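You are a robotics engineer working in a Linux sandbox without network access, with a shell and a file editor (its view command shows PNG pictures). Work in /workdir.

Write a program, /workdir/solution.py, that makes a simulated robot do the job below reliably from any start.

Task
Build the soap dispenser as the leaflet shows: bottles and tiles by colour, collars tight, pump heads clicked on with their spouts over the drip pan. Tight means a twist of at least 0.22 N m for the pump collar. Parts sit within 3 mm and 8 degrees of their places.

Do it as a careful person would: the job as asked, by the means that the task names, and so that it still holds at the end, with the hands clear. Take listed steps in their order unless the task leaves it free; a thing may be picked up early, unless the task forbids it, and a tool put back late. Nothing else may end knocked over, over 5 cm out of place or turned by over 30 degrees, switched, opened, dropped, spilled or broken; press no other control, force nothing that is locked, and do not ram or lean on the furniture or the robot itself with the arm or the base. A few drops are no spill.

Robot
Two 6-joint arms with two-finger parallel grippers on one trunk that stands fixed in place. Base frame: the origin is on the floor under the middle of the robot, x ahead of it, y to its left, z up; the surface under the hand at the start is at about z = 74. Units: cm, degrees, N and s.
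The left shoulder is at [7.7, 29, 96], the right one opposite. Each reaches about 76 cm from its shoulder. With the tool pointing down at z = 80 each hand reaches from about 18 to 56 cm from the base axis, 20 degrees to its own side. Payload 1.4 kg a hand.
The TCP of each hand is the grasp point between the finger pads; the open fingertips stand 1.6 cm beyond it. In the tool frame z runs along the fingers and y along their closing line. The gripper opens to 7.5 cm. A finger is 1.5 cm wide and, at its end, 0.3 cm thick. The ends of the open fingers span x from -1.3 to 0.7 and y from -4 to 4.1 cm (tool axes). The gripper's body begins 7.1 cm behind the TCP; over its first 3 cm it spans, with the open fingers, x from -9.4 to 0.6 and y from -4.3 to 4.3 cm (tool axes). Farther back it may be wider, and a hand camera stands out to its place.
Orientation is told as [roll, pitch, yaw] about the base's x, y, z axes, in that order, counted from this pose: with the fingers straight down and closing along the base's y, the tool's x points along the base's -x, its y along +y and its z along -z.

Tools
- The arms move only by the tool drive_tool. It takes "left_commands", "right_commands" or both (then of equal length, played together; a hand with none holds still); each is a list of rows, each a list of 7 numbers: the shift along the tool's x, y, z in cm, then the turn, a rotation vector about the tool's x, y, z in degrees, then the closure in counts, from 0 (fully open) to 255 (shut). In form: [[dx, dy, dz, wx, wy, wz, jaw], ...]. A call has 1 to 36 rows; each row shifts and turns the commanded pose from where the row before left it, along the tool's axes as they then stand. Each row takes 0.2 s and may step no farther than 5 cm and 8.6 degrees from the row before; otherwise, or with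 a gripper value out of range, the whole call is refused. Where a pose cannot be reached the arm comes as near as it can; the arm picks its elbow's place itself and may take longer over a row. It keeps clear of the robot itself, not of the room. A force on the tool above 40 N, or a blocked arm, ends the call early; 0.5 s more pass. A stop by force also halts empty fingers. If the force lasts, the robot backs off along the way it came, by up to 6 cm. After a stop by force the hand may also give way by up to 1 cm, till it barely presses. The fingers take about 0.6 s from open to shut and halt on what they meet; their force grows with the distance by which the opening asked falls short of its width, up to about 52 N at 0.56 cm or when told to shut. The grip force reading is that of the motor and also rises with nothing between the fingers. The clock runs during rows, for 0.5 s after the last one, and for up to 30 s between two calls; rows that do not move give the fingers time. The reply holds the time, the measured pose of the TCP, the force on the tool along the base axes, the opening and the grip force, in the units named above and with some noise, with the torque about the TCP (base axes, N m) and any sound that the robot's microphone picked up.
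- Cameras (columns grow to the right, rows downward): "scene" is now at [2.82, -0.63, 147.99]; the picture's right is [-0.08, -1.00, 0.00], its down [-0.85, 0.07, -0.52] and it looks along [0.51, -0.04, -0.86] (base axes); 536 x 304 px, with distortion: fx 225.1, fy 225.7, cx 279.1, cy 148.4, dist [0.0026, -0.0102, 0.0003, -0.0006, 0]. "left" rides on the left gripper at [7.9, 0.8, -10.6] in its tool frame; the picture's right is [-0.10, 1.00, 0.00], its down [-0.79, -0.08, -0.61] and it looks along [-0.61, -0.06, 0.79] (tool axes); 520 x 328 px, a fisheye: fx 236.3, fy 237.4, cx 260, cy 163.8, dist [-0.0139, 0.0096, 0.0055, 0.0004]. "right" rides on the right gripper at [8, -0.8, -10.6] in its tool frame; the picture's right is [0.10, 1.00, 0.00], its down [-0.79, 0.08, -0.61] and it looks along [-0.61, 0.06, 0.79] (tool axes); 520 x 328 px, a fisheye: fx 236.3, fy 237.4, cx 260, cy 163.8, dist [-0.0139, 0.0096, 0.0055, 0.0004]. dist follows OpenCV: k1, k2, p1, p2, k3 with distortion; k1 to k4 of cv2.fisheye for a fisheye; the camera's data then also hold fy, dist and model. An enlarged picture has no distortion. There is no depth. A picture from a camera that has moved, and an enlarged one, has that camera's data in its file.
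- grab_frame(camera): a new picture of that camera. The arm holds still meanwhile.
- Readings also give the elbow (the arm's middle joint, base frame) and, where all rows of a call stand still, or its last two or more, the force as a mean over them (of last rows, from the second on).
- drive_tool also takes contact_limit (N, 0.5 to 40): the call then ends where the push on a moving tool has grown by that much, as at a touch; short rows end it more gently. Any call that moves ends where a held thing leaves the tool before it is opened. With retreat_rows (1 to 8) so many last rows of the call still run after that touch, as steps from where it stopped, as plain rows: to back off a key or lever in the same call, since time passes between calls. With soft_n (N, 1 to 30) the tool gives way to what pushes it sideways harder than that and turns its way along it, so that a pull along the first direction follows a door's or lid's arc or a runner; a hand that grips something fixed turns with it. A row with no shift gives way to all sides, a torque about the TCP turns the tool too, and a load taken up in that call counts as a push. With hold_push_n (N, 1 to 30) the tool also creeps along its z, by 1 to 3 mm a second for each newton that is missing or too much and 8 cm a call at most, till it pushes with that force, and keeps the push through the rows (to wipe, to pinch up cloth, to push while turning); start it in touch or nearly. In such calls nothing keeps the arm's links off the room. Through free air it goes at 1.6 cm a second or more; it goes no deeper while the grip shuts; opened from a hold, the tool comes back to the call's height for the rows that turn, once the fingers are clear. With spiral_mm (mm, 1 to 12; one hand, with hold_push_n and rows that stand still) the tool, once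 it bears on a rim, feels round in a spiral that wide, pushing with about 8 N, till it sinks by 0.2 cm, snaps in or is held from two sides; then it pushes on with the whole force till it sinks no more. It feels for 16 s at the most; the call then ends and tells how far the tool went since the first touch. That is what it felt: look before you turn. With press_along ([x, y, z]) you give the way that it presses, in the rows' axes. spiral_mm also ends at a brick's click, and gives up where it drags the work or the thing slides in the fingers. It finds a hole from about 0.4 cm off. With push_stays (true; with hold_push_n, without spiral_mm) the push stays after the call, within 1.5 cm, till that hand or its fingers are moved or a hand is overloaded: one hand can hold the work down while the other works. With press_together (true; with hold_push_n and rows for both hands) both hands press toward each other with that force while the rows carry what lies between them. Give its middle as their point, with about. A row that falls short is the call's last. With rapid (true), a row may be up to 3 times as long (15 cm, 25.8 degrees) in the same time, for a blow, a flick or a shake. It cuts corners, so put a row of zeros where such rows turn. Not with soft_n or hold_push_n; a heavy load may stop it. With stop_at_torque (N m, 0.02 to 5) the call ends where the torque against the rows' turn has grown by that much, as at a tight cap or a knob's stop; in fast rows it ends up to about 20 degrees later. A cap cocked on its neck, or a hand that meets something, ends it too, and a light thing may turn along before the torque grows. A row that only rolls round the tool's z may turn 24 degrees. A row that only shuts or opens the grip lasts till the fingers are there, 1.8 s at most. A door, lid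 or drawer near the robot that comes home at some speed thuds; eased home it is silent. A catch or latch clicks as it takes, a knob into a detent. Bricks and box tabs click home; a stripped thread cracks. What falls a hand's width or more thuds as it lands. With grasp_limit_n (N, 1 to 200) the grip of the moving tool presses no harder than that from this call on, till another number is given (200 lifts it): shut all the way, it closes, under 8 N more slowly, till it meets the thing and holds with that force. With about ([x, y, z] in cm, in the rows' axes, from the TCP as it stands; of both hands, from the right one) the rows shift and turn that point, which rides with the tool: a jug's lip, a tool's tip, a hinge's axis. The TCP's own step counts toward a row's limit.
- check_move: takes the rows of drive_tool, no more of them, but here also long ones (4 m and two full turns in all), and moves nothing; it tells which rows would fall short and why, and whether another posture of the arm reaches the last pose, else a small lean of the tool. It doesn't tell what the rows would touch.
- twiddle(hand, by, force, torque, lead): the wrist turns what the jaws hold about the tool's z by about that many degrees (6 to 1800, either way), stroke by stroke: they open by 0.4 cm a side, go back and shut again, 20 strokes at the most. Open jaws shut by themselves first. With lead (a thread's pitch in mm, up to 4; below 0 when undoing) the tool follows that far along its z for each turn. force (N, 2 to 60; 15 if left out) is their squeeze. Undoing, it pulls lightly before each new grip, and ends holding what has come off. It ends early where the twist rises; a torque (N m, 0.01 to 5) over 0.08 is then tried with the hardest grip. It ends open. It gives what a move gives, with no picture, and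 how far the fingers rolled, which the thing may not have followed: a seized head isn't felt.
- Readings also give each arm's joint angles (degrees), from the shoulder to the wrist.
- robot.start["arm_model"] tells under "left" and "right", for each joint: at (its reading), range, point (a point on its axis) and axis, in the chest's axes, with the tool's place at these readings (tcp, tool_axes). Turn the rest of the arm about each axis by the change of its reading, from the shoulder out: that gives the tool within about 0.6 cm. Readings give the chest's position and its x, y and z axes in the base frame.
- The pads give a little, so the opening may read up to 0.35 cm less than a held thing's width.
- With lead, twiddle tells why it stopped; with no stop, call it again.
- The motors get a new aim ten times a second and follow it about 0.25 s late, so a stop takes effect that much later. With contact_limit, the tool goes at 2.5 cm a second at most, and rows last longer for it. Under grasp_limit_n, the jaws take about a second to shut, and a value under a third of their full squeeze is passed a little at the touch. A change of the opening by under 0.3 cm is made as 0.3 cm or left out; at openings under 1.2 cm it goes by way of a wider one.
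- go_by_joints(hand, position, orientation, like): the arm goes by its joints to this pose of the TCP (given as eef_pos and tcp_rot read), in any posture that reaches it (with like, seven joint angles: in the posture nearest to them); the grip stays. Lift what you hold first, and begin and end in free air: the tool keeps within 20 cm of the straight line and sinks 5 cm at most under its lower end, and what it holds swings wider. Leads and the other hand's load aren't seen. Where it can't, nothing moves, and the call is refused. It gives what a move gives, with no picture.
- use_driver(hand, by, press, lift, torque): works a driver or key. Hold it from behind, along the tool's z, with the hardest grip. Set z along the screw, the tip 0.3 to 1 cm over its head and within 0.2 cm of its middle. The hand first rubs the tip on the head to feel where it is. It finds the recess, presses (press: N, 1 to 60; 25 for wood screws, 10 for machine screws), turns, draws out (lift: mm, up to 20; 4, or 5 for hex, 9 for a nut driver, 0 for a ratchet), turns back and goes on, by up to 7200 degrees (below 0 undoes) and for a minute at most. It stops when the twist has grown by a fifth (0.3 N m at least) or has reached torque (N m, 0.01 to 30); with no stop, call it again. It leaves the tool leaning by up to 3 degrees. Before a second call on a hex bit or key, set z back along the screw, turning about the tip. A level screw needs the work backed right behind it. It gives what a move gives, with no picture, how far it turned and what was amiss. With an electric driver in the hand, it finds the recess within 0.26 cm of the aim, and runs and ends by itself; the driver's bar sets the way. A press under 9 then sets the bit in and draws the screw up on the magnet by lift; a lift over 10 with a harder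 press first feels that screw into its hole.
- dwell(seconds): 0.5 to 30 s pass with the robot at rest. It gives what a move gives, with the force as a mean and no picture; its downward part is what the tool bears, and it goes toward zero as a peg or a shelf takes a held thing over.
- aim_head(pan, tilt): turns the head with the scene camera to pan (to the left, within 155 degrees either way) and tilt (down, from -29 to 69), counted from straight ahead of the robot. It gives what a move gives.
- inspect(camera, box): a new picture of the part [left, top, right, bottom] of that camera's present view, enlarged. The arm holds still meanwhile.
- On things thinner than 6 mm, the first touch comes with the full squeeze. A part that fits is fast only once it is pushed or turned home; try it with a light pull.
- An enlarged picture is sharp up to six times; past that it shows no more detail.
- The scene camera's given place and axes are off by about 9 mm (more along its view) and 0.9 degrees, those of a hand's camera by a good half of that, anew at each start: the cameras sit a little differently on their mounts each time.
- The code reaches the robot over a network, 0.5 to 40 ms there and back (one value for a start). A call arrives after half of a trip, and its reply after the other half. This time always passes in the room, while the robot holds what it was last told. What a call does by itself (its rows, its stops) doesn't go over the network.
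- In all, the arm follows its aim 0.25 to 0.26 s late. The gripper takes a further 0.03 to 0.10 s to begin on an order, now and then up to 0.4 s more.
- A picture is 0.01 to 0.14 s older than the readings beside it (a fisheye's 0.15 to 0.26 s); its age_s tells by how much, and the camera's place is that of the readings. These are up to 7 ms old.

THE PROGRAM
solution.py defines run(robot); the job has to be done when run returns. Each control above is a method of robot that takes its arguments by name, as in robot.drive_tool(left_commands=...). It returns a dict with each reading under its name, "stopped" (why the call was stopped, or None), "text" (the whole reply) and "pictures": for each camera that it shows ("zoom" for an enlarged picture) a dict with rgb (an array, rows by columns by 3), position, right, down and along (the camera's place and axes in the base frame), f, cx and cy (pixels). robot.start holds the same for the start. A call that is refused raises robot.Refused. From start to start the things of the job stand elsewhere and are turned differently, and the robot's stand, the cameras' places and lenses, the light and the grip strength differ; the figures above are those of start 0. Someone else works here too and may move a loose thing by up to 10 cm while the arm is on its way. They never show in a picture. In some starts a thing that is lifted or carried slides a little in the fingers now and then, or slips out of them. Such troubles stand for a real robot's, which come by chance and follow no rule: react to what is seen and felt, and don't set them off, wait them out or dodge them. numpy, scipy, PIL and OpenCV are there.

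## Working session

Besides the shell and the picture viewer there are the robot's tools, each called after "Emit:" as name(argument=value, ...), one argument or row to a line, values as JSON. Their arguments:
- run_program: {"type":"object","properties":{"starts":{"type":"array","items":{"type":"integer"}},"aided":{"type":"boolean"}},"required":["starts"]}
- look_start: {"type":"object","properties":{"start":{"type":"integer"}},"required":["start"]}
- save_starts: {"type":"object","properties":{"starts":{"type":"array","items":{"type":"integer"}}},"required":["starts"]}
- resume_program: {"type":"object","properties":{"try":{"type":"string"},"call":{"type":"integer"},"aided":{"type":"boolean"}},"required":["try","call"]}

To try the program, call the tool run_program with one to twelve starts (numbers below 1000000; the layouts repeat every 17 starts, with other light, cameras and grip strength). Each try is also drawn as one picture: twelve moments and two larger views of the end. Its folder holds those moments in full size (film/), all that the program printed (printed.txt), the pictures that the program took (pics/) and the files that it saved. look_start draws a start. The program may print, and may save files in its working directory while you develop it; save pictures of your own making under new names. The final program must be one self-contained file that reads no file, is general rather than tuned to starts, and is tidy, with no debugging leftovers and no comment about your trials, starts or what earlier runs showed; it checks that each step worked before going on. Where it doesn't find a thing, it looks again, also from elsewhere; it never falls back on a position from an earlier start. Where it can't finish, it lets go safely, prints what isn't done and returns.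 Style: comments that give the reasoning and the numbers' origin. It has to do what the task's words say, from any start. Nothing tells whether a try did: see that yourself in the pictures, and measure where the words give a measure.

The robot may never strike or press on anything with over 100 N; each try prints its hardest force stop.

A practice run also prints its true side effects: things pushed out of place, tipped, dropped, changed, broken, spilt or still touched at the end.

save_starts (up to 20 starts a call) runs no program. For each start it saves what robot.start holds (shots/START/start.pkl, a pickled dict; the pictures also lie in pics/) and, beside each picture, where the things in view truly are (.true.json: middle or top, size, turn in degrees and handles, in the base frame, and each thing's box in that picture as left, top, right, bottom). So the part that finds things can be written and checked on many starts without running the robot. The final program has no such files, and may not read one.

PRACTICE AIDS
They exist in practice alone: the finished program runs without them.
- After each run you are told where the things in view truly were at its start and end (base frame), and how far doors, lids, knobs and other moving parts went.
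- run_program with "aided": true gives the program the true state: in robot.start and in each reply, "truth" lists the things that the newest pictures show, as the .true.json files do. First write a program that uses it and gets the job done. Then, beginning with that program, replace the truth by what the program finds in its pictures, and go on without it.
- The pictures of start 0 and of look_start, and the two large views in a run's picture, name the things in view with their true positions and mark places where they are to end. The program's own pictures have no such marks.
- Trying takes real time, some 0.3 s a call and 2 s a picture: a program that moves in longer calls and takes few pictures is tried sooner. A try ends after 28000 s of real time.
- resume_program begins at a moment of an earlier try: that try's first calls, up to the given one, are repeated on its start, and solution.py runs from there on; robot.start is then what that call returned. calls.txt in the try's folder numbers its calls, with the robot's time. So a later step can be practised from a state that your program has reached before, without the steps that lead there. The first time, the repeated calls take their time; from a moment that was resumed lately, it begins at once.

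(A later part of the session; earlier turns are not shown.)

```bash
cd /workdir && wc -l src/*.py && cat mk.sh && cat ck.sh && cat tmp/load.py && cat src/debug.py src/aid.py
```

```text
    21 src/aid.py
   342 src/build.py
    62 src/debug.py
    60 src/explib.py
   207 src/find.py
   153 src/geo.py
   264 src/hand.py
   265 src/job.py
   121 src/model.py
    78 src/parts.py
   325 src/vision.py
  1898 total
#!/bin/sh
cd /workdir; cat src/geo.py src/vision.py src/model.py src/parts.py src/hand.py src/job.py src/debug.py src/aid.py "$@" > solution.py
#!/bin/sh
# ck.sh run n : writes tmp/ck.py with the checkpoint embedded
python3 -c "
import base64;print('import base64\nST = pickle.loads(base64.b64decode(%r))' % base64.b64encode(open('/workdir/runs/$1/ck$2.pkl','rb').read()))" > /workdir/tmp/ck.py
import os; os.environ['OMP_NUM_THREADS']='1'; os.environ['OPENBLAS_NUM_THREADS']='1'
import json
for f in ('src/geo.py','src/vision.py','src/model.py','src/parts.py','src/hand.py','src/job.py','src/aid.py','tmp/dbg.py','tmp/ba.py'): exec(compile(open(f).read(),f,'exec'))
def note(*a,**k): pass
class FakeRobot:
    def __init__(s,st):
        s.start=pickle.load(open(f'shots/{st}/start.pkl','rb')); tr={}
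        for c in('scene','left','right'):
            for t in json.load(open(f'shots/{st}/pics/000_{c}.true.json'))['things']: tr[(t['name'],round(t['centre'][0]),round(t['centre'][1]))]=t
        s.truth=list(tr.values())
import glob
def replay(run,n):
    a=pickle.load(open(f'runs/{run}/f{n:03d}.pkl','rb')); V=[]
    for call,meta,T in a['views']:
        fs=sorted((x for x in glob.glob(f'runs/{run}/pics/*.png') if not os.path.basename(x).startswith('000')),key=lambda x:int(os.path.basename(x).split('_')[0]))
        cs=[int(l.split()[0]) for l in open(f'runs/{run}/calls.txt') if 'grab' in l or 'inspect' in l]
        f=[fs[len(fs)-len(cs)+cs.index(call)]]
        V.append(View(dict(meta,rgb=cv2.imread(f[0])[...,::-1]),T))
    dec=lambda B:[(eval(k),T) for k,T in B]
    return V,dec(a['bodies']),dec(a['others']),a['pivot'],a['prior']
import pickle, time
np.set_printoptions(precision=2, suppress=True, linewidth=250)
_N = [0]; _T = [0.0]; _CALLS = [0]
def note(*a, fit=None):
    tag = ''
    if fit is not None and getattr(fit, 'seen', None) and hasattr(fit, 'found') and len(fit.found) == sum(len(e['uv']) for _, e in fit.seen):
        _N[0] += 1; tag = f'[f{_N[0]:03d}]'; ims = []; n0 = 0
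        for v, e in fit.seen:
            im = np.zeros((520, v.rgb.shape[1], 3), np.uint8); im[:v.rgb.shape[0]] = v.rgb
            for i, u in enumerate(e['uv']):
                cv2.circle(im, tuple(np.rint(u * 16).astype(int)), 12, (0, 255, 0) if fit.found[n0 + i] else (255, 0, 0), -1, cv2.LINE_AA, 4)
            n0 += len(e['uv']); ims.append(im)
        pickle.dump(fit.args, open(f'f{_N[0]:03d}.pkl', 'wb'))
        cv2.imwrite(f'f{_N[0]:03d}.jpg', np.hstack(ims)[..., ::-1], [1, 88])
    print(f'{_T[0]:.0f}', *[round(float(x), 2) if isinstance(x, (float, np.floating)) else x for x in a], tag, file=open('say.txt', 'a'))
def trace(h, T, n, options):
    r = h.reply; _T[0] = r['time_s']
    extra = [k for k in r if not k.startswith(('left', 'right', 'chest', 'head')) and k not in ('text', 'pictures', 'stopped', 'time_s', 'truth')]
    note('   >', h.name[0], n, h.pose[:3, 3], 'lag', h.reading[:3, 3] - T[:3, 3], rotvec(h.reading[:3, :3] @ T[:3, :3].T), 'F', h.force, 'M', np.array(r[h.name + '_moment']), 'w', h.width, r[h.name + '_grasp_force'], options or '', r['stopped'] or '', *[(k, r[k]) for k in extra])
class Counted:
    def __init__(s, robot): s._r = robot; s.start = robot.start; s.Refused = robot.Refused
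    def __getattr__(s, k):
        f = getattr(s._r, k)
        def g(**kw):
            _CALLS[0] += 1
            return f(**kw)
        return g
def checkpoint(job, tag):
    st = dict(kit=job.kit, parts=[{k: (v.name if k == 'kind' else v) for k, v in p.__dict__.items() if k != 'solids' and not isinstance(v, Part)} for p in job.parts], calls=_CALLS[0],
              hands=[{k: (job.parts.index(v) if k == 'held' and v else v.__dict__ if k == 'chain' else {a: b for a, b in v.items() if a != 'pictures'} if k == 'reply' else v) for k, v in h.__dict__.items() if k not in ('robot', 'sight')} for h in job.hands])
    pickle.dump(st, open(f'ck{_CALLS[0]}.pkl', 'wb')); note('CHECKPOINT', _CALLS[0], tag)
def restore(robot, st):
    job = Job.__new__(Job); job.robot = robot; job.kit = st['kit']; _CALLS[0] = st['calls']
    kinds = {k.name: k for k in (TILES, PANS, BOTTLES, YOKES, INSERTS, COLLARS, HEADS)}
    job.parts = []
    for d in st['parts']:
        p = Part(kinds[d['kind']], d['colour'], d['T']); p.__dict__.update({k: v for k, v in d.items() if k != 'kind'}); job.parts.append(p)
    job.hands = []
    for d in st['hands']:
        h = Hand.__new__(Hand); h.__dict__.update(d); h.robot = robot; c = Chain.__new__(Chain); c.__dict__.update(d['chain']); h.chain = c; h.__dict__.setdefault('lead', h.slack)
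        if d['held'] is not None: h.held = job.parts[d['held']]
        job.hands.append(h)
    K = job.kit
    job.scenery = [(BASE, K), (MAT, K), (RACK, K @ pose((*RACK_AT, 0)))] + [(DOT[c], K @ pose((0, y, BASE_TOP))) for c, y in zip(COLOURS, SOCKET_Y)]
    job.scenery += [(TILE_STAND, K @ pose((-10, y, 0))) for y in (17.4, 25.2, 33)]
    return job

def _registry():
    out = {}
    for k, v in list(globals().items()):
        if k.isupper():
            for kk, vv in ([(k, v)] + [(f'{k}[{a!r}]', b) for a, b in (v.items() if isinstance(v, dict) else enumerate(v) if isinstance(v, list) else ())]):
                if isinstance(vv, list) and vv and isinstance(vv[0], Solid): out[id(vv)] = kk
    return out
_REG = _registry(); _vi = View.__init__; _fi = Fit.__init__
def _v(s, picture, T=None):
    _vi(s, picture, T); s.meta = {k: v for k, v in picture.items() if k != 'rgb'}; s.call = _CALLS[0]
def _f(s, views, bodies, others, pivot, prior, **kw):
    enc = lambda B: [(_REG[id(a)], T) for a, T in B if id(a) in _REG]
    s.args = dict(views=[(v.call, v.meta, v.T.copy()) for v in views], bodies=enc(bodies), others=enc(others), pivot=pivot, prior=prior, kw=kw)
    _fi(s, views, bodies, others, pivot, prior, **kw)
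View.__init__ = _v; Fit.__init__ = _f
def truth_setup(job, truth):
    Y = [t for t in truth if 'yoke' in t['name']][0]['centre']
    K = job.kit = pose((Y[0] + 14.5, Y[1], 74.9))
    job.scenery = [(BASE, K), (MAT, K), (RACK, K @ pose((*RACK_AT, 0)))] + [(DOT[c], K @ pose((0, y, BASE_TOP))) for c, y in zip(COLOURS, SOCKET_Y)]
    job.scenery += [(TILE_STAND, K @ pose((-10, y, 0))) for y in (17.4, 25.2, 33)]
    for t in truth:
        n = t['name']; c = n.split()[0]; x, y, z = t['centre']; R = rot([0, 0, t['yaw'] + 90]); T = pose((x, y, t['foot_top_z'][0]), R)
        if 'bottle' in n: job.parts.append(Part(BOTTLES, c, T))
        elif 'tile' in n: job.parts.append(Part(TILES, c, T))
        elif 'yoke' in n: job.parts.append(Part(YOKES, None, pose((x, y, 75.8), R)))
        elif 'pan' in n: job.parts.append(Part(PANS, None, T))
        elif 'insert' in n: job.parts.append(Part(INSERTS, None, pose((x, y, 74.9 + RACK_TOP))))
        elif 'collar' in n: job.parts.append(Part(COLLARS, None, T))
        elif 'head' in n: job.parts.append(Part(HEADS, None, T @ pose((2.1, 0, 0))))
def seat_of(job, kind, k):
    y = SOCKET_Y[k]
    return job.kit @ pose({TILES: (SLOT_X, y, BASE_TOP), PANS: (PAN_X, 0, BASE_TOP), BOTTLES: (0, y, BASE_TOP), YOKES: (0, 0, BASE_TOP + SHOULDER),
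        INSERTS: (0, y, BASE_TOP + BOTTLE_TOP), COLLARS: (0, y, BASE_TOP + BOTTLE_TOP - 1.4), HEADS: (0, y, BASE_TOP + BOTTLE_TOP + 1.9)}[kind])
def told(job, hand, word):
    r = job.robot.grab_frame(camera=hand.name)
    note('TRUTH', [(t['name'], t['centre'], t['yaw'], t['tilt']) for t in r.get('truth', []) if word in t['name']])
```

```bash
cd /workdir && cat src/geo.py src/vision.py
```

```text
import itertools
import math

import cv2
import numpy as np
from scipy.spatial import ConvexHull


# ----------------------------------------------------------------------------
# Poses (4 x 4 matrices; cm and degrees) and the arm's joints
# ----------------------------------------------------------------------------

DOWN = np.diag([-1.0, 1.0, -1.0])  # the tool's axes at roll, pitch and yaw 0


def rot(vector):
    """Rotation matrix of a rotation vector."""
    return cv2.Rodrigues(np.radians(np.asarray(vector, float)).reshape(3, 1))[0]


def rotvec(R):
    """Rotation vector of a rotation matrix (or of a stack of them)."""
    w = np.stack([R[..., 2, 1] - R[..., 1, 2], R[..., 0, 2] - R[..., 2, 0], R[..., 1, 0] - R[..., 0, 1]], -1)
    sine = np.linalg.norm(w, axis=-1) + 1e-12
    return w * (np.degrees(np.arctan2(sine, np.trace(R, axis1=-2, axis2=-1) - 1)) / sine)[..., None]


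def rpy(roll, pitch, yaw):
    return rot([0, 0, yaw]) @ rot([0, pitch, 0]) @ rot([roll, 0, 0])


def pose(p=(0, 0, 0), R=None):
    T = np.eye(4)
    T[:3, 3] = p
    if R is not None:
        T[:3, :3] = R
    return T


def twist(delta):
    """The pose of a shift and a rotation vector, given as six numbers."""
    return pose(delta[:3], rot(delta[3:]))


def untwist(T):
    return np.concatenate([T[..., :3, 3], rotvec(T[..., :3, :3])], -1)


def lever(arm):
    """Turns a small motion about one point into the same motion about a point arm farther on."""
    A = np.eye(6)
    A[:3, 3:] = np.radians(np.cross(np.eye(3), arm)).T
    return A


def spin(yaw):
    return pose(R=rot([0, 0, yaw]))


def up(height):
    return pose((0, 0, height))


inv = np.linalg.inv


def apply(T, points):
    return np.asarray(points, float) @ T[:3, :3].T + T[:3, 3]


def tool(p, yaw=0.0, tilt=0.0):
    """A tool pose with a level closing line; tilt swings the fingers from down toward ahead."""
    return pose(p, rpy(0, -tilt, yaw) @ DOWN)


def between(A, B, share):
    """The pose that share of the way from A to B."""
    return pose(A[:3, 3] + share * (B[:3, 3] - A[:3, 3]),
                A[:3, :3] @ rot(share * rotvec(A[:3, :3].T @ B[:3, :3])))


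def apart(A, B):
    """Distance and angle between two poses."""
    return np.linalg.norm(A[:3, 3] - B[:3, 3]), np.linalg.norm(rotvec(A[:3, :3].T @ B[:3, :3]))


def offset(T, goal):
    """The shift and the turn, in the base's axes, by which T misses goal."""
    return np.r_[T[:3, 3] - goal[:3, 3], rotvec(T[:3, :3] @ goal[:3, :3].T)]


def yaw_of(T):
    return math.degrees(math.atan2(T[1, 0] - T[0, 1], T[0, 0] + T[1, 1]))


def lean_of(T):
    return math.degrees(math.acos(min(1.0, T[2, 2])))


class Chain:
    """The six joints of an arm. Every method takes one posture or a stack of them."""
    JOINTS = [0, 1, 3, 4, 5, 6]  # the third of the seven readings is a joint that this arm lacks

    def __init__(self, model, chest):
        at, self.range, point, axis = (np.array(model[key], float)[self.JOINTS]
                                       for key in ('at', 'range', 'point', 'axis'))
        self.at, self.point = at, apply(chest, point)
        self.axis = axis @ chest[:3, :3].T / np.linalg.norm(axis, axis=1)[:, None]
        self.skew = np.array([np.cross(np.eye(3), a) for a in self.axis])
        u, _, vt = np.linalg.svd(np.array(model['tool_axes'], float).T)
        self.home = chest @ pose(model['tcp'], u @ vt)

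    def frames(self, q):
        """The tool's pose, a point on each joint's axis, and those axes."""
        angles = np.radians(q - self.at)[..., None, None]
        turns = np.eye(3) + np.sin(angles) * self.skew + (1 - np.cos(angles)) * (self.skew @ self.skew)
        links = np.zeros((*turns.shape[:-2], 4, 4))
        links[..., :3, :3], links[..., 3, 3] = turns, 1
        links[..., :3, 3] = self.point - (turns @ self.point[..., None])[..., 0]
        for j in range(1, 6):
            links[..., j, :, :] = links[..., j - 1, :, :] @ links[..., j, :, :]
        points, axes = ((links[..., :3, :3] @ v[..., None])[..., 0] for v in (self.point, self.axis))
        return links[..., 5, :, :] @ self.home, points + links[..., :3, 3], axes

    def fk(self, q):
        return self.frames(q)[0]

    def jacobian(self, q):
        """The tool's pose, and its shift and turn (base axes) per degree of each joint."""
        T, points, axes = self.frames(q)
        shifts = np.radians(np.cross(axes, T[..., None, :3, 3] - points))
        return T, np.concatenate([shifts, axes], -1).swapaxes(-1, -2)

    def ik(self, T, q=None, steps=25):
        """The posture that reaches T (from q, or from a middling one), and by how much it misses."""
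        if q is None:
            q = np.broadcast_to([0, 40, 70, 40, 90, 0.0], (*T.shape[:-2], 6)).copy()
            q[..., 0] = -np.degrees(np.arctan2(T[..., 1, 3] - self.point[0, 1], T[..., 0, 3] - self.point[0, 0]))
            yaw = np.degrees(np.arctan2(-T[..., 0, 1], T[..., 1, 1]))
            q[..., 5] = np.clip((q[..., 0] + yaw + 180) % 360 - 180, -110, 110)
        weight = np.array([1, 1, 1, 0.3, 0.3, 0.3])  # a degree counts as 3 mm
        for _ in range(steps):
            F, J = self.jacobian(q)
            e = weight * np.concatenate([T[..., :3, 3] - F[..., :3, 3],
                                         rotvec(T[..., :3, :3] @ F[..., :3, :3].swapaxes(-1, -2))], -1)
            miss = np.linalg.norm(e, axis=-1)
            if miss.max() < 1e-3:
                break
            Jt = J.swapaxes(-1, -2) * weight
            dq = np.linalg.solve(Jt @ Jt.swapaxes(-1, -2) + 2e-4 * np.eye(6), Jt @ e[..., None])[..., 0]
            dq *= np.minimum(1, 20 / (np.abs(dq).max(-1, keepdims=True) + 1e-9))
            q = np.clip(q + dq, *self.range.T)
        return q, miss


# ----------------------------------------------------------------------------
# Seeing: solids are projected into pictures and moved until their outlines fit
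# ----------------------------------------------------------------------------

# Typical colours (RGB). Only ratios across an edge are used, so exposure and colour cast drop
# out. None stands for a look that cannot be foretold (mirrors, holes, the room).
PAINTS = dict(other=None, chrome=None, mat=(140, 102, 74), table=(165, 158, 136),
              marble=(190, 188, 180), dark=(56, 56, 58), green=(55, 150, 80), pink=(225, 135, 175),
              orange=(230, 130, 48), white=(205, 205, 205), wood=(205, 172, 110),
              steel=(165, 165, 165))
COLOURS = ('green', 'pink', 'orange')
PAINT = {name: i for i, name in enumerate(PAINTS)}
# How much a surface's brightness and its two colour ratios vary with shading (logarithms).
SHADING = np.array([0.35, 0.09, 0.09])


def tint(rgb):
    """Brightness, red/green and blue/green as logarithms; the 12 calms the grain in the dark."""
    c = np.log(np.asarray(rgb, np.float32) + 12)
    return np.stack([c.mean(-1), c[..., 0] - c[..., 1], c[..., 2] - c[..., 1]], -1)


TINTS = np.array([tint(c) if c else [np.nan] * 3 for c in PAINTS.values()])


class Solid:
    """A convex solid, with points spread along its edges. A mute one only hides things."""

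    def __init__(self, corners, paint, mute=False, spacing=0.25):
        self.corners = np.asarray(corners, float)
        self.paint, self.mute = PAINT[paint], mute
        hull = ConvexHull(self.corners)
        faces = hull.equations
        self.planes = np.unique(faces.round(6), axis=0)
        self.box = np.array(list(itertools.product(*zip(self.corners.min(0), self.corners.max(0)))))
        self.middle = self.box.mean(0)
        self.radius = np.linalg.norm(self.corners - self.middle, axis=1).max()
        f, k = np.nonzero(hull.neighbors > np.arange(len(faces))[:, None])
        g = hull.neighbors[f, k]
        bent = (faces[f, :3] * faces[g, :3]).sum(1) < 0.99999
        f, g, k = f[bent], g[bent], k[bent]
        a, b = hull.simplices[f, (k + 1) % 3], hull.simplices[f, (k + 2) % 3]
        length = np.linalg.norm(self.corners[b] - self.corners[a], axis=1)
        count = np.maximum(1, (length / spacing).round().astype(int))
        edge = np.repeat(np.arange(len(a)), count)
        self.share = (np.concatenate([np.arange(n) for n in count]) + 0.5) / count[edge]
        self.ends = a[edge], b[edge]
        step = self.corners[b[edge]] - self.corners[a[edge]]
        self.points = self.corners[a[edge]] + self.share[:, None] * step
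        self.tangents = step / length[edge, None]
        self.lengths = (length / count)[edge]
        self.normals = faces[f[edge], :3], faces[g[edge], :3]
        self.sharp = (self.normals[0] * self.normals[1]).sum(1) < 0.6

    def hit(self, eye, rays):
        """How far along each unit ray the solid is met (inf for a miss)."""
        depth = np.full(len(rays), np.inf)
        to = self.middle - eye
        near = np.nonzero(to @ to - np.maximum(rays @ to, 0) ** 2 < self.radius ** 2)[0]
        if len(near):
            slope = rays[near] @ self.planes[:, :3].T
            slope[np.abs(slope) < 1e-9] = 1e-9
            t = -(self.planes[:, :3] @ eye + self.planes[:, 3]) / slope
            enter = np.where(slope < 0, t, -np.inf).max(1)
            leave = np.where(slope > 0, t, np.inf).min(1)
            depth[near] = np.where((enter < leave) & (enter > 0), enter, np.inf)
        return depth

    def distance(self, points):
        """How far the points lie outside the solid (somewhat more off its edges)."""
        return (points @ self.planes[:, :3].T + self.planes[:, 3]).max(-1)


def clearance(points, bodies, enough=2.0):
    """For each set of points (sets x points x 3): its distance from the bodies, up to enough."""
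    flat = points.reshape(-1, 3)
    gap = np.full(len(flat), enough)
    for solids, T in bodies:
        corners = apply(T, np.vstack([s.box for s in solids]))
        near = np.nonzero(((flat > corners.min(0) - enough) & (flat < corners.max(0) + enough)).all(1))[0]
        local = apply(inv(T), flat[near])
        for s in solids if len(near) else ():
            close = ((local > s.box[0] - enough) & (local < s.box[-1] + enough)).all(1)
            gap[near[close]] = np.minimum(gap[near[close]], s.distance(local[close]))
    return gap.reshape(points.shape[:-1]).min(-1)


def cast(bodies, eye, rays):
    """Distance to, paint of and number of the first body (solids, pose) along each ray."""
    depth = np.full(len(rays), np.inf)
    paint, owner = np.zeros(len(rays), int), np.full(len(rays), -1)
    for n, (solids, T) in enumerate(bodies):
        local_eye, local_rays = apply(inv(T), eye), rays @ T[:3, :3]
        for solid in solids:
            d = solid.hit(local_eye, local_rays)
            first = d < depth
            depth[first], paint[first], owner[first] = d[first], solid.paint, n
    return depth, paint, owner


class View:
    """A picture with its lens; T is the camera's pose (x right, y down, z along the view)."""

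    def __init__(self, picture, T=None):
        self.rgb = np.ascontiguousarray(picture['rgb'])
        self.image = cv2.GaussianBlur(self.rgb.astype(np.float32), (0, 0), 0.7)
        u, _, vt = np.linalg.svd(np.array([picture[k] for k in ('right', 'down', 'along')], float).T)
        self.T = pose(picture['position'], u @ vt) if T is None else T
        self.focal = np.array([picture['f'], picture.get('fy', picture['f'])], float)
        self.centre = np.array([picture['cx'], picture['cy']], float) - 0.5  # to pixel middles
        self.fisheye = picture.get('model') == 'fisheye'
        self.dist = np.array(picture.get('dist', np.zeros(5)), float)
        self.size = np.array(self.rgb.shape[1::-1])

    def project(self, points):
        P = apply(inv(self.T), points)
        k = self.dist
        if self.fisheye:
            r = np.hypot(P[..., 0], P[..., 1]) + 1e-9
            t = np.arctan2(r, P[..., 2])
            t = t * (1 + t ** 2 * (k[0] + t ** 2 * (k[1] + t ** 2 * (k[2] + t ** 2 * k[3]))))
            return P[..., :2] * (t / r)[..., None] * self.focal + self.centre
        x, y = np.moveaxis(P[..., :2] / np.maximum(P[..., 2:], 1e-3), -1, 0)
        r2 = np.minimum(x * x + y * y, 2.5)
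        gain = 1 + r2 * (k[0] + r2 * (k[1] + r2 * k[4]))
        xy = np.stack([x * gain + 2 * k[2] * x * y + k[3] * (r2 + 2 * x * x),
                       y * gain + 2 * k[3] * x * y + k[2] * (r2 + 2 * y * y)], -1)
        return xy * self.focal + self.centre

    def rays(self, pixels):
        """Unit directions (base frame) through pixels."""
        xy = (np.asarray(pixels, float).reshape(-1, 2) - self.centre) / self.focal
        k = self.dist
        if self.fisheye:
            t = bent = np.linalg.norm(xy, axis=1) + 1e-9
            for _ in range(8):
                t = bent / (1 + t ** 2 * (k[0] + t ** 2 * (k[1] + t ** 2 * (k[2] + t ** 2 * k[3]))))
            d = np.c_[xy * (np.sin(t) / bent)[:, None], np.cos(t)]
        else:
            if k.any():
                xy = cv2.undistortPoints(xy[:, None], np.eye(3), k)[:, 0]
            d = np.c_[xy, np.ones(len(xy))]
        return (d / np.linalg.norm(d, axis=1)[:, None]) @ self.T[:3, :3].T

    def shows(self, pixels, margin=3):
        inside = ((pixels > margin) & (pixels < self.size - 1 - margin)).all(-1)
        if self.fisheye:  # the picture is black outside a circle as wide as itself
            inside &= np.linalg.norm(pixels - self.centre, axis=-1) < self.size[0] / 2 - 12
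        return inside


def outline(view, bodies, others, creases=False, gap=5.0, whole=False):
    """The points, about gap pixels apart, at which the bodies should show an edge in the view:
    their rims, and on request the creases between two faces and what lies off the picture."""
    eye, parts = view.T[:3, 3], []
    for n, (solids, T) in enumerate(bodies):
        local_eye = apply(inv(T), eye)
        for s in solids:
            if s.mute:
                continue
            sight = s.points - local_eye
            a, b = ((normal * sight).sum(1) for normal in s.normals)
            crease = creases & s.sharp & (a < 0) & (b < 0)
            k = np.nonzero((a * b < 0) | crease)[0]
            out = s.normals[0][k] * np.abs(b[k, None]) - s.normals[1][k] * (a * np.sign(b))[k, None]
            parts.append(np.c_[apply(T, s.points[k]), s.tangents[k] @ T[:3, :3].T, out @ T[:3, :3].T,
                               s.lengths[k], np.tile([s.paint, n], (len(k), 1)), crease[k]])
    rows = np.vstack(parts)
    rows = rows[view.shows(view.project(rows[:, :3])) | whole]
    P, out = rows[:, :3], rows[:, 6:9] / np.linalg.norm(rows[:, 6:9], axis=1)[:, None]
    uv = view.project(P)
    along = (view.project(P + 0.01 * rows[:, 3:6]) - uv) / 0.01
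    span = np.linalg.norm(along, axis=1) + 1e-9
    across = np.c_[along[:, 1], -along[:, 0]] / span[:, None]
    across *= np.sign(((view.project(P + 0.01 * out) - uv) * across).sum(1))[:, None]
    # Thin the points out where they crowd in the picture.
    run = np.floor(np.cumsum(np.minimum(span * rows[:, 9] / gap, 1)))
    keep = np.diff(run, prepend=0) > 0
    rows, uv, across = rows[keep], uv[keep], across[keep]
    n = len(rows)
    if n:
        probes = np.vstack([uv - 0.3 * across, uv - 2 * across, uv + 0.7 * across, uv + 2.5 * across])
        depth, paint, owner = (a.reshape(4, n) for a in cast(bodies + others, eye, view.rays(probes)))
        distance = np.linalg.norm(rows[:, :3] - eye, axis=1)
        own = rows[:, 10].astype(int)
        rim = (paint[2] != own) & (depth[2] > distance - 0.25)
        crease = (owner[2] == rows[:, 11]) & (np.abs(depth[[0, 2]] - distance).max(0) < 0.15)
        keep = ((paint[0] == own) & (paint[1] == own) & (owner[0] == rows[:, 11]) & (paint[2] == paint[3])
                & (depth[0] > distance - 0.6) & np.where(rows[:, 12] > 0, crease, rim))
        rows, uv, across, beyond = rows[keep], uv[keep], across[keep], paint[2][keep]
    else:
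        beyond = np.zeros(0, int)
    return dict(points=rows[:, :3], uv=uv, across=across, paint=rows[:, 10].astype(int),
                beyond=beyond, body=rows[:, 11].astype(int), crease=rows[:, 12] > 0)


def edge_marks(view, edges, reach):
    """For each outline point and each pixel step across it (-reach..reach): how well the picture
    shows the expected edge there (0..1), and that edge's exact offset."""
    steps = np.arange(-reach - 3, reach + 4, dtype=np.float32)
    line = edges['uv'][:, None] + steps[:, None] * edges['across'][:, None]
    side = edges['across'][:, None, ::-1] * [1, -1]
    colour = sum(cv2.remap(view.image, (line + k * side).astype(np.float32), None, cv2.INTER_LINEAR,
                           borderMode=cv2.BORDER_REPLICATE) for k in (-1.5, 0, 1.5)) / 3
    slope = np.linalg.norm(colour[:, 2:] - colour[:, :-2], axis=2)
    before, here, after = slope[:, 1:-3], slope[:, 2:-2], slope[:, 3:-1]
    peak = (here >= before) & (here > after) & view.shows(line[:, 3:-3])
    offset = steps[3:-3] + np.clip(0.5 * (after - before) / (2 * here - before - after + 1e-6), -0.5, 0.5)
    tints = tint(colour)
    inner, outer = tints[:, 1:-5], tints[:, 5:-1]
    expected = TINTS[edges['beyond']] - TINTS[edges['paint']]
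    contrast = ((expected / SHADING) ** 2).sum(1)
    known = np.nan_to_num(contrast) > 2
    weights = np.nan_to_num(expected / SHADING ** 2 / np.maximum(contrast, 1e-6)[:, None])
    right_way = np.clip((((outer - inner) * weights[:, None]).sum(2) - 0.1) / 0.35, 0, 1)
    # The inner side should have about the solid's own colour, whatever lies beyond it.
    unlike = np.linalg.norm((np.array([inner, outer]) - TINTS[edges['paint']][:, None]) / [1.3, 0.4, 0.4], axis=3)
    like = np.clip(2 - 1.2 * np.nan_to_num(unlike), 0.15, 1)
    marks = np.clip((here - 4) / 14, 0, 1) * like[0] * np.where(known[:, None], right_way, 0.7)
    # A vivid solid is told by its hue alone, which light and shade on its faces hardly change.
    vivid = np.isin(edges['paint'], [PAINT[c] for c in COLOURS])
    hue = TINTS[edges['paint'][vivid], None, 1:]
    inside, outside = ((x[vivid, :, 1:] * hue).sum(2) / (hue ** 2).sum(2) for x in (inner, outer))
    marks[vivid] = (np.clip((here[vivid] - 2) / 8, 0, 1) * np.clip((inside - outside - 0.1) / 0.2, 0, 1)
                    * np.clip((inside - 0.25) / 0.2, 0, 1) * np.clip((0.85 - outside) / 0.2, 0, 1))
    # A crease is a fainter step between two shades of the solid's colour.
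    crease = edges['crease']
    marks[crease] = (0.8 * np.clip((here - 2) / 6, 0, 1) * like[0] * like[1])[crease]
    return peak * marks, offset


def nudge(delta, pivot):
    """The motion by delta (cm, degrees) in the frame pivot, as a transform of the base frame."""
    return pivot @ twist(delta) @ inv(pivot)


def sensitivity(view, edges, pivot):
    """Pixels that each outline point moves across its edge per unit of nudge."""
    return np.stack([((view.project(apply(nudge(0.01 * unit, pivot), edges['points'])) - edges['uv'])
                      * edges['across']).sum(1) / 0.01 for unit in np.eye(6)], 1)


def spread(sigma):
    return np.diag(np.asarray(sigma, float) ** 2)


class Fit:
    """Moves bodies as one until their outlines lie on the views' edges.

    prior is the covariance of that motion in the frame pivot. Results: motion; cov; support, the
    share of the expected rim that is there; count, the points it rests on; score, to compare fits.
    """
    PIXEL_ERROR = 2.0  # an edge is good to half a pixel, but the 16 or so points along it err alike

    def __init__(self, views, bodies, others, pivot, prior, small=False, rounds=3, tries=3000):
        # A small part needs its creases too, as a glossy face can look like the background.
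        self.caution = 0.008 if small else 0.004
        self.pivot, self.delta, self.cov = pivot, np.zeros(6), prior
        self.support, self.count, self.score = 0.0, 0, 0.0
        self.firmness = np.linalg.inv(prior + 1e-10 * np.eye(6))
        for n in range(rounds):
            moved = [(solids, self.motion @ T) for solids, T in bodies]
            seen = [(v, outline(v, moved, others, small)) for v in views]
            self.seen = seen = [(v, e) for v, e in seen if len(e['uv'])]
            if sum(len(e['uv']) for _, e in seen) < 8:
                self.support, self.count, self.score, self.cov = 0.0, 0, 0.0, prior
                return
            J = np.vstack([sensitivity(v, e, self.motion @ pivot) for v, e in seen])
            scatter = np.percentile(np.sqrt(np.einsum('ij,jk,ik->i', J, prior, J)), 85)
            reach = int(np.clip(3 * scatter + 3, 5, (60, 12, 5)[min(n, 2)]))
            marks, offsets = (np.vstack(x) for x in zip(*(edge_marks(v, e, reach) for v, e in seen)))
            starts = self.search(J, marks, prior, tries) if n == 0 else [np.zeros(6)]
            widths = (3, 2, 1.4, 1, 1) if n < 2 else (1.2, 1, 0.8, 0.8)
            best = max((self.settle(J, marks, offsets, step, widths) for step in starts),
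                       key=lambda result: result[0])
            self.score, step, self.cov, self.found = best
            self.delta = self.delta + step
        rim = ~np.concatenate([e['crease'] for _, e in seen])
        self.support, self.count = self.found[rim].sum() / max(rim.sum(), 1), int(self.found.sum())

    @property
    def motion(self):
        return nudge(self.delta, self.pivot)

    def search(self, J, marks, prior, tries):
        """Good starting motions: random ones are scored, and the best are varied ever less."""
        rng = np.random.default_rng(0)
        some = rng.permutation(len(J))[:300]
        J, marks = J[some].astype(np.float32), marks[some].astype(np.float32)
        reach = marks.shape[1] // 2
        root = np.linalg.cholesky(prior + 1e-10 * np.eye(6))
        # Later rounds vary each direction by about the same number of pixels.
        stiffness = J.T @ J / len(J)
        pool = np.vstack([np.zeros(6), rng.standard_normal((tries, 6)) @ root.T])
        for width in (max(reach / 8, 2.5), max(reach / 14, 2), 2, 1.5):
            blurred = np.zeros((len(J), 2 * reach + 3), np.float32)
            for k in range(-int(2 * width), int(2 * width) + 1):
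                lo, hi = max(0, k), 2 * reach + 1 + min(0, k)
                part = blurred[:, 1 + lo:1 + hi]
                np.maximum(part, marks[:, lo - k:hi - k] * math.exp(-0.5 * (k / width) ** 2), out=part)
            where = np.clip(np.rint(pool.astype(np.float32) @ J.T) + reach + 1, 0, 2 * reach + 2)
            score = blurred[np.arange(len(J)), where.astype(int)].mean(1)
            score -= self.caution * np.einsum('ij,jk,ik->i', pool, self.firmness, pool)
            best = pool[np.argsort(-score)[:40]]
            vary = np.linalg.cholesky(np.linalg.inv(3 * self.firmness + 3 * stiffness / width ** 2))
            pool = np.repeat(best, tries // 80, axis=0)
            pool = np.vstack([best, pool + rng.standard_normal(pool.shape) @ vary.T])
        return [np.zeros(6), *best[[0, 3, 10, 25, 39]]]

    def settle(self, J, marks, offsets, step, widths):
        """Least squares on the likeliest edge near each point, with ever less tolerance."""
        rows = np.arange(len(J))
        for width in widths:
            miss = offsets - (J @ step)[:, None]
            likely = marks / (1 + (miss / (1.5 * width)) ** 2) ** 2
            pick = likely.argmax(1)
            w = likely[rows, pick]
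            scale = 1 / self.PIXEL_ERROR ** 2
            cov = np.linalg.inv(self.firmness + scale * (J.T * w) @ J)
            step = cov @ (scale * (J.T * w) @ offsets[rows, pick] - self.firmness @ self.delta)
        total = self.delta + step
        found = (marks * (np.abs(offsets - (J @ step)[:, None]) < 1.5)).max(1) > 0.2
        return w.mean() - self.caution * total @ self.firmness @ total, step, cov, found
```

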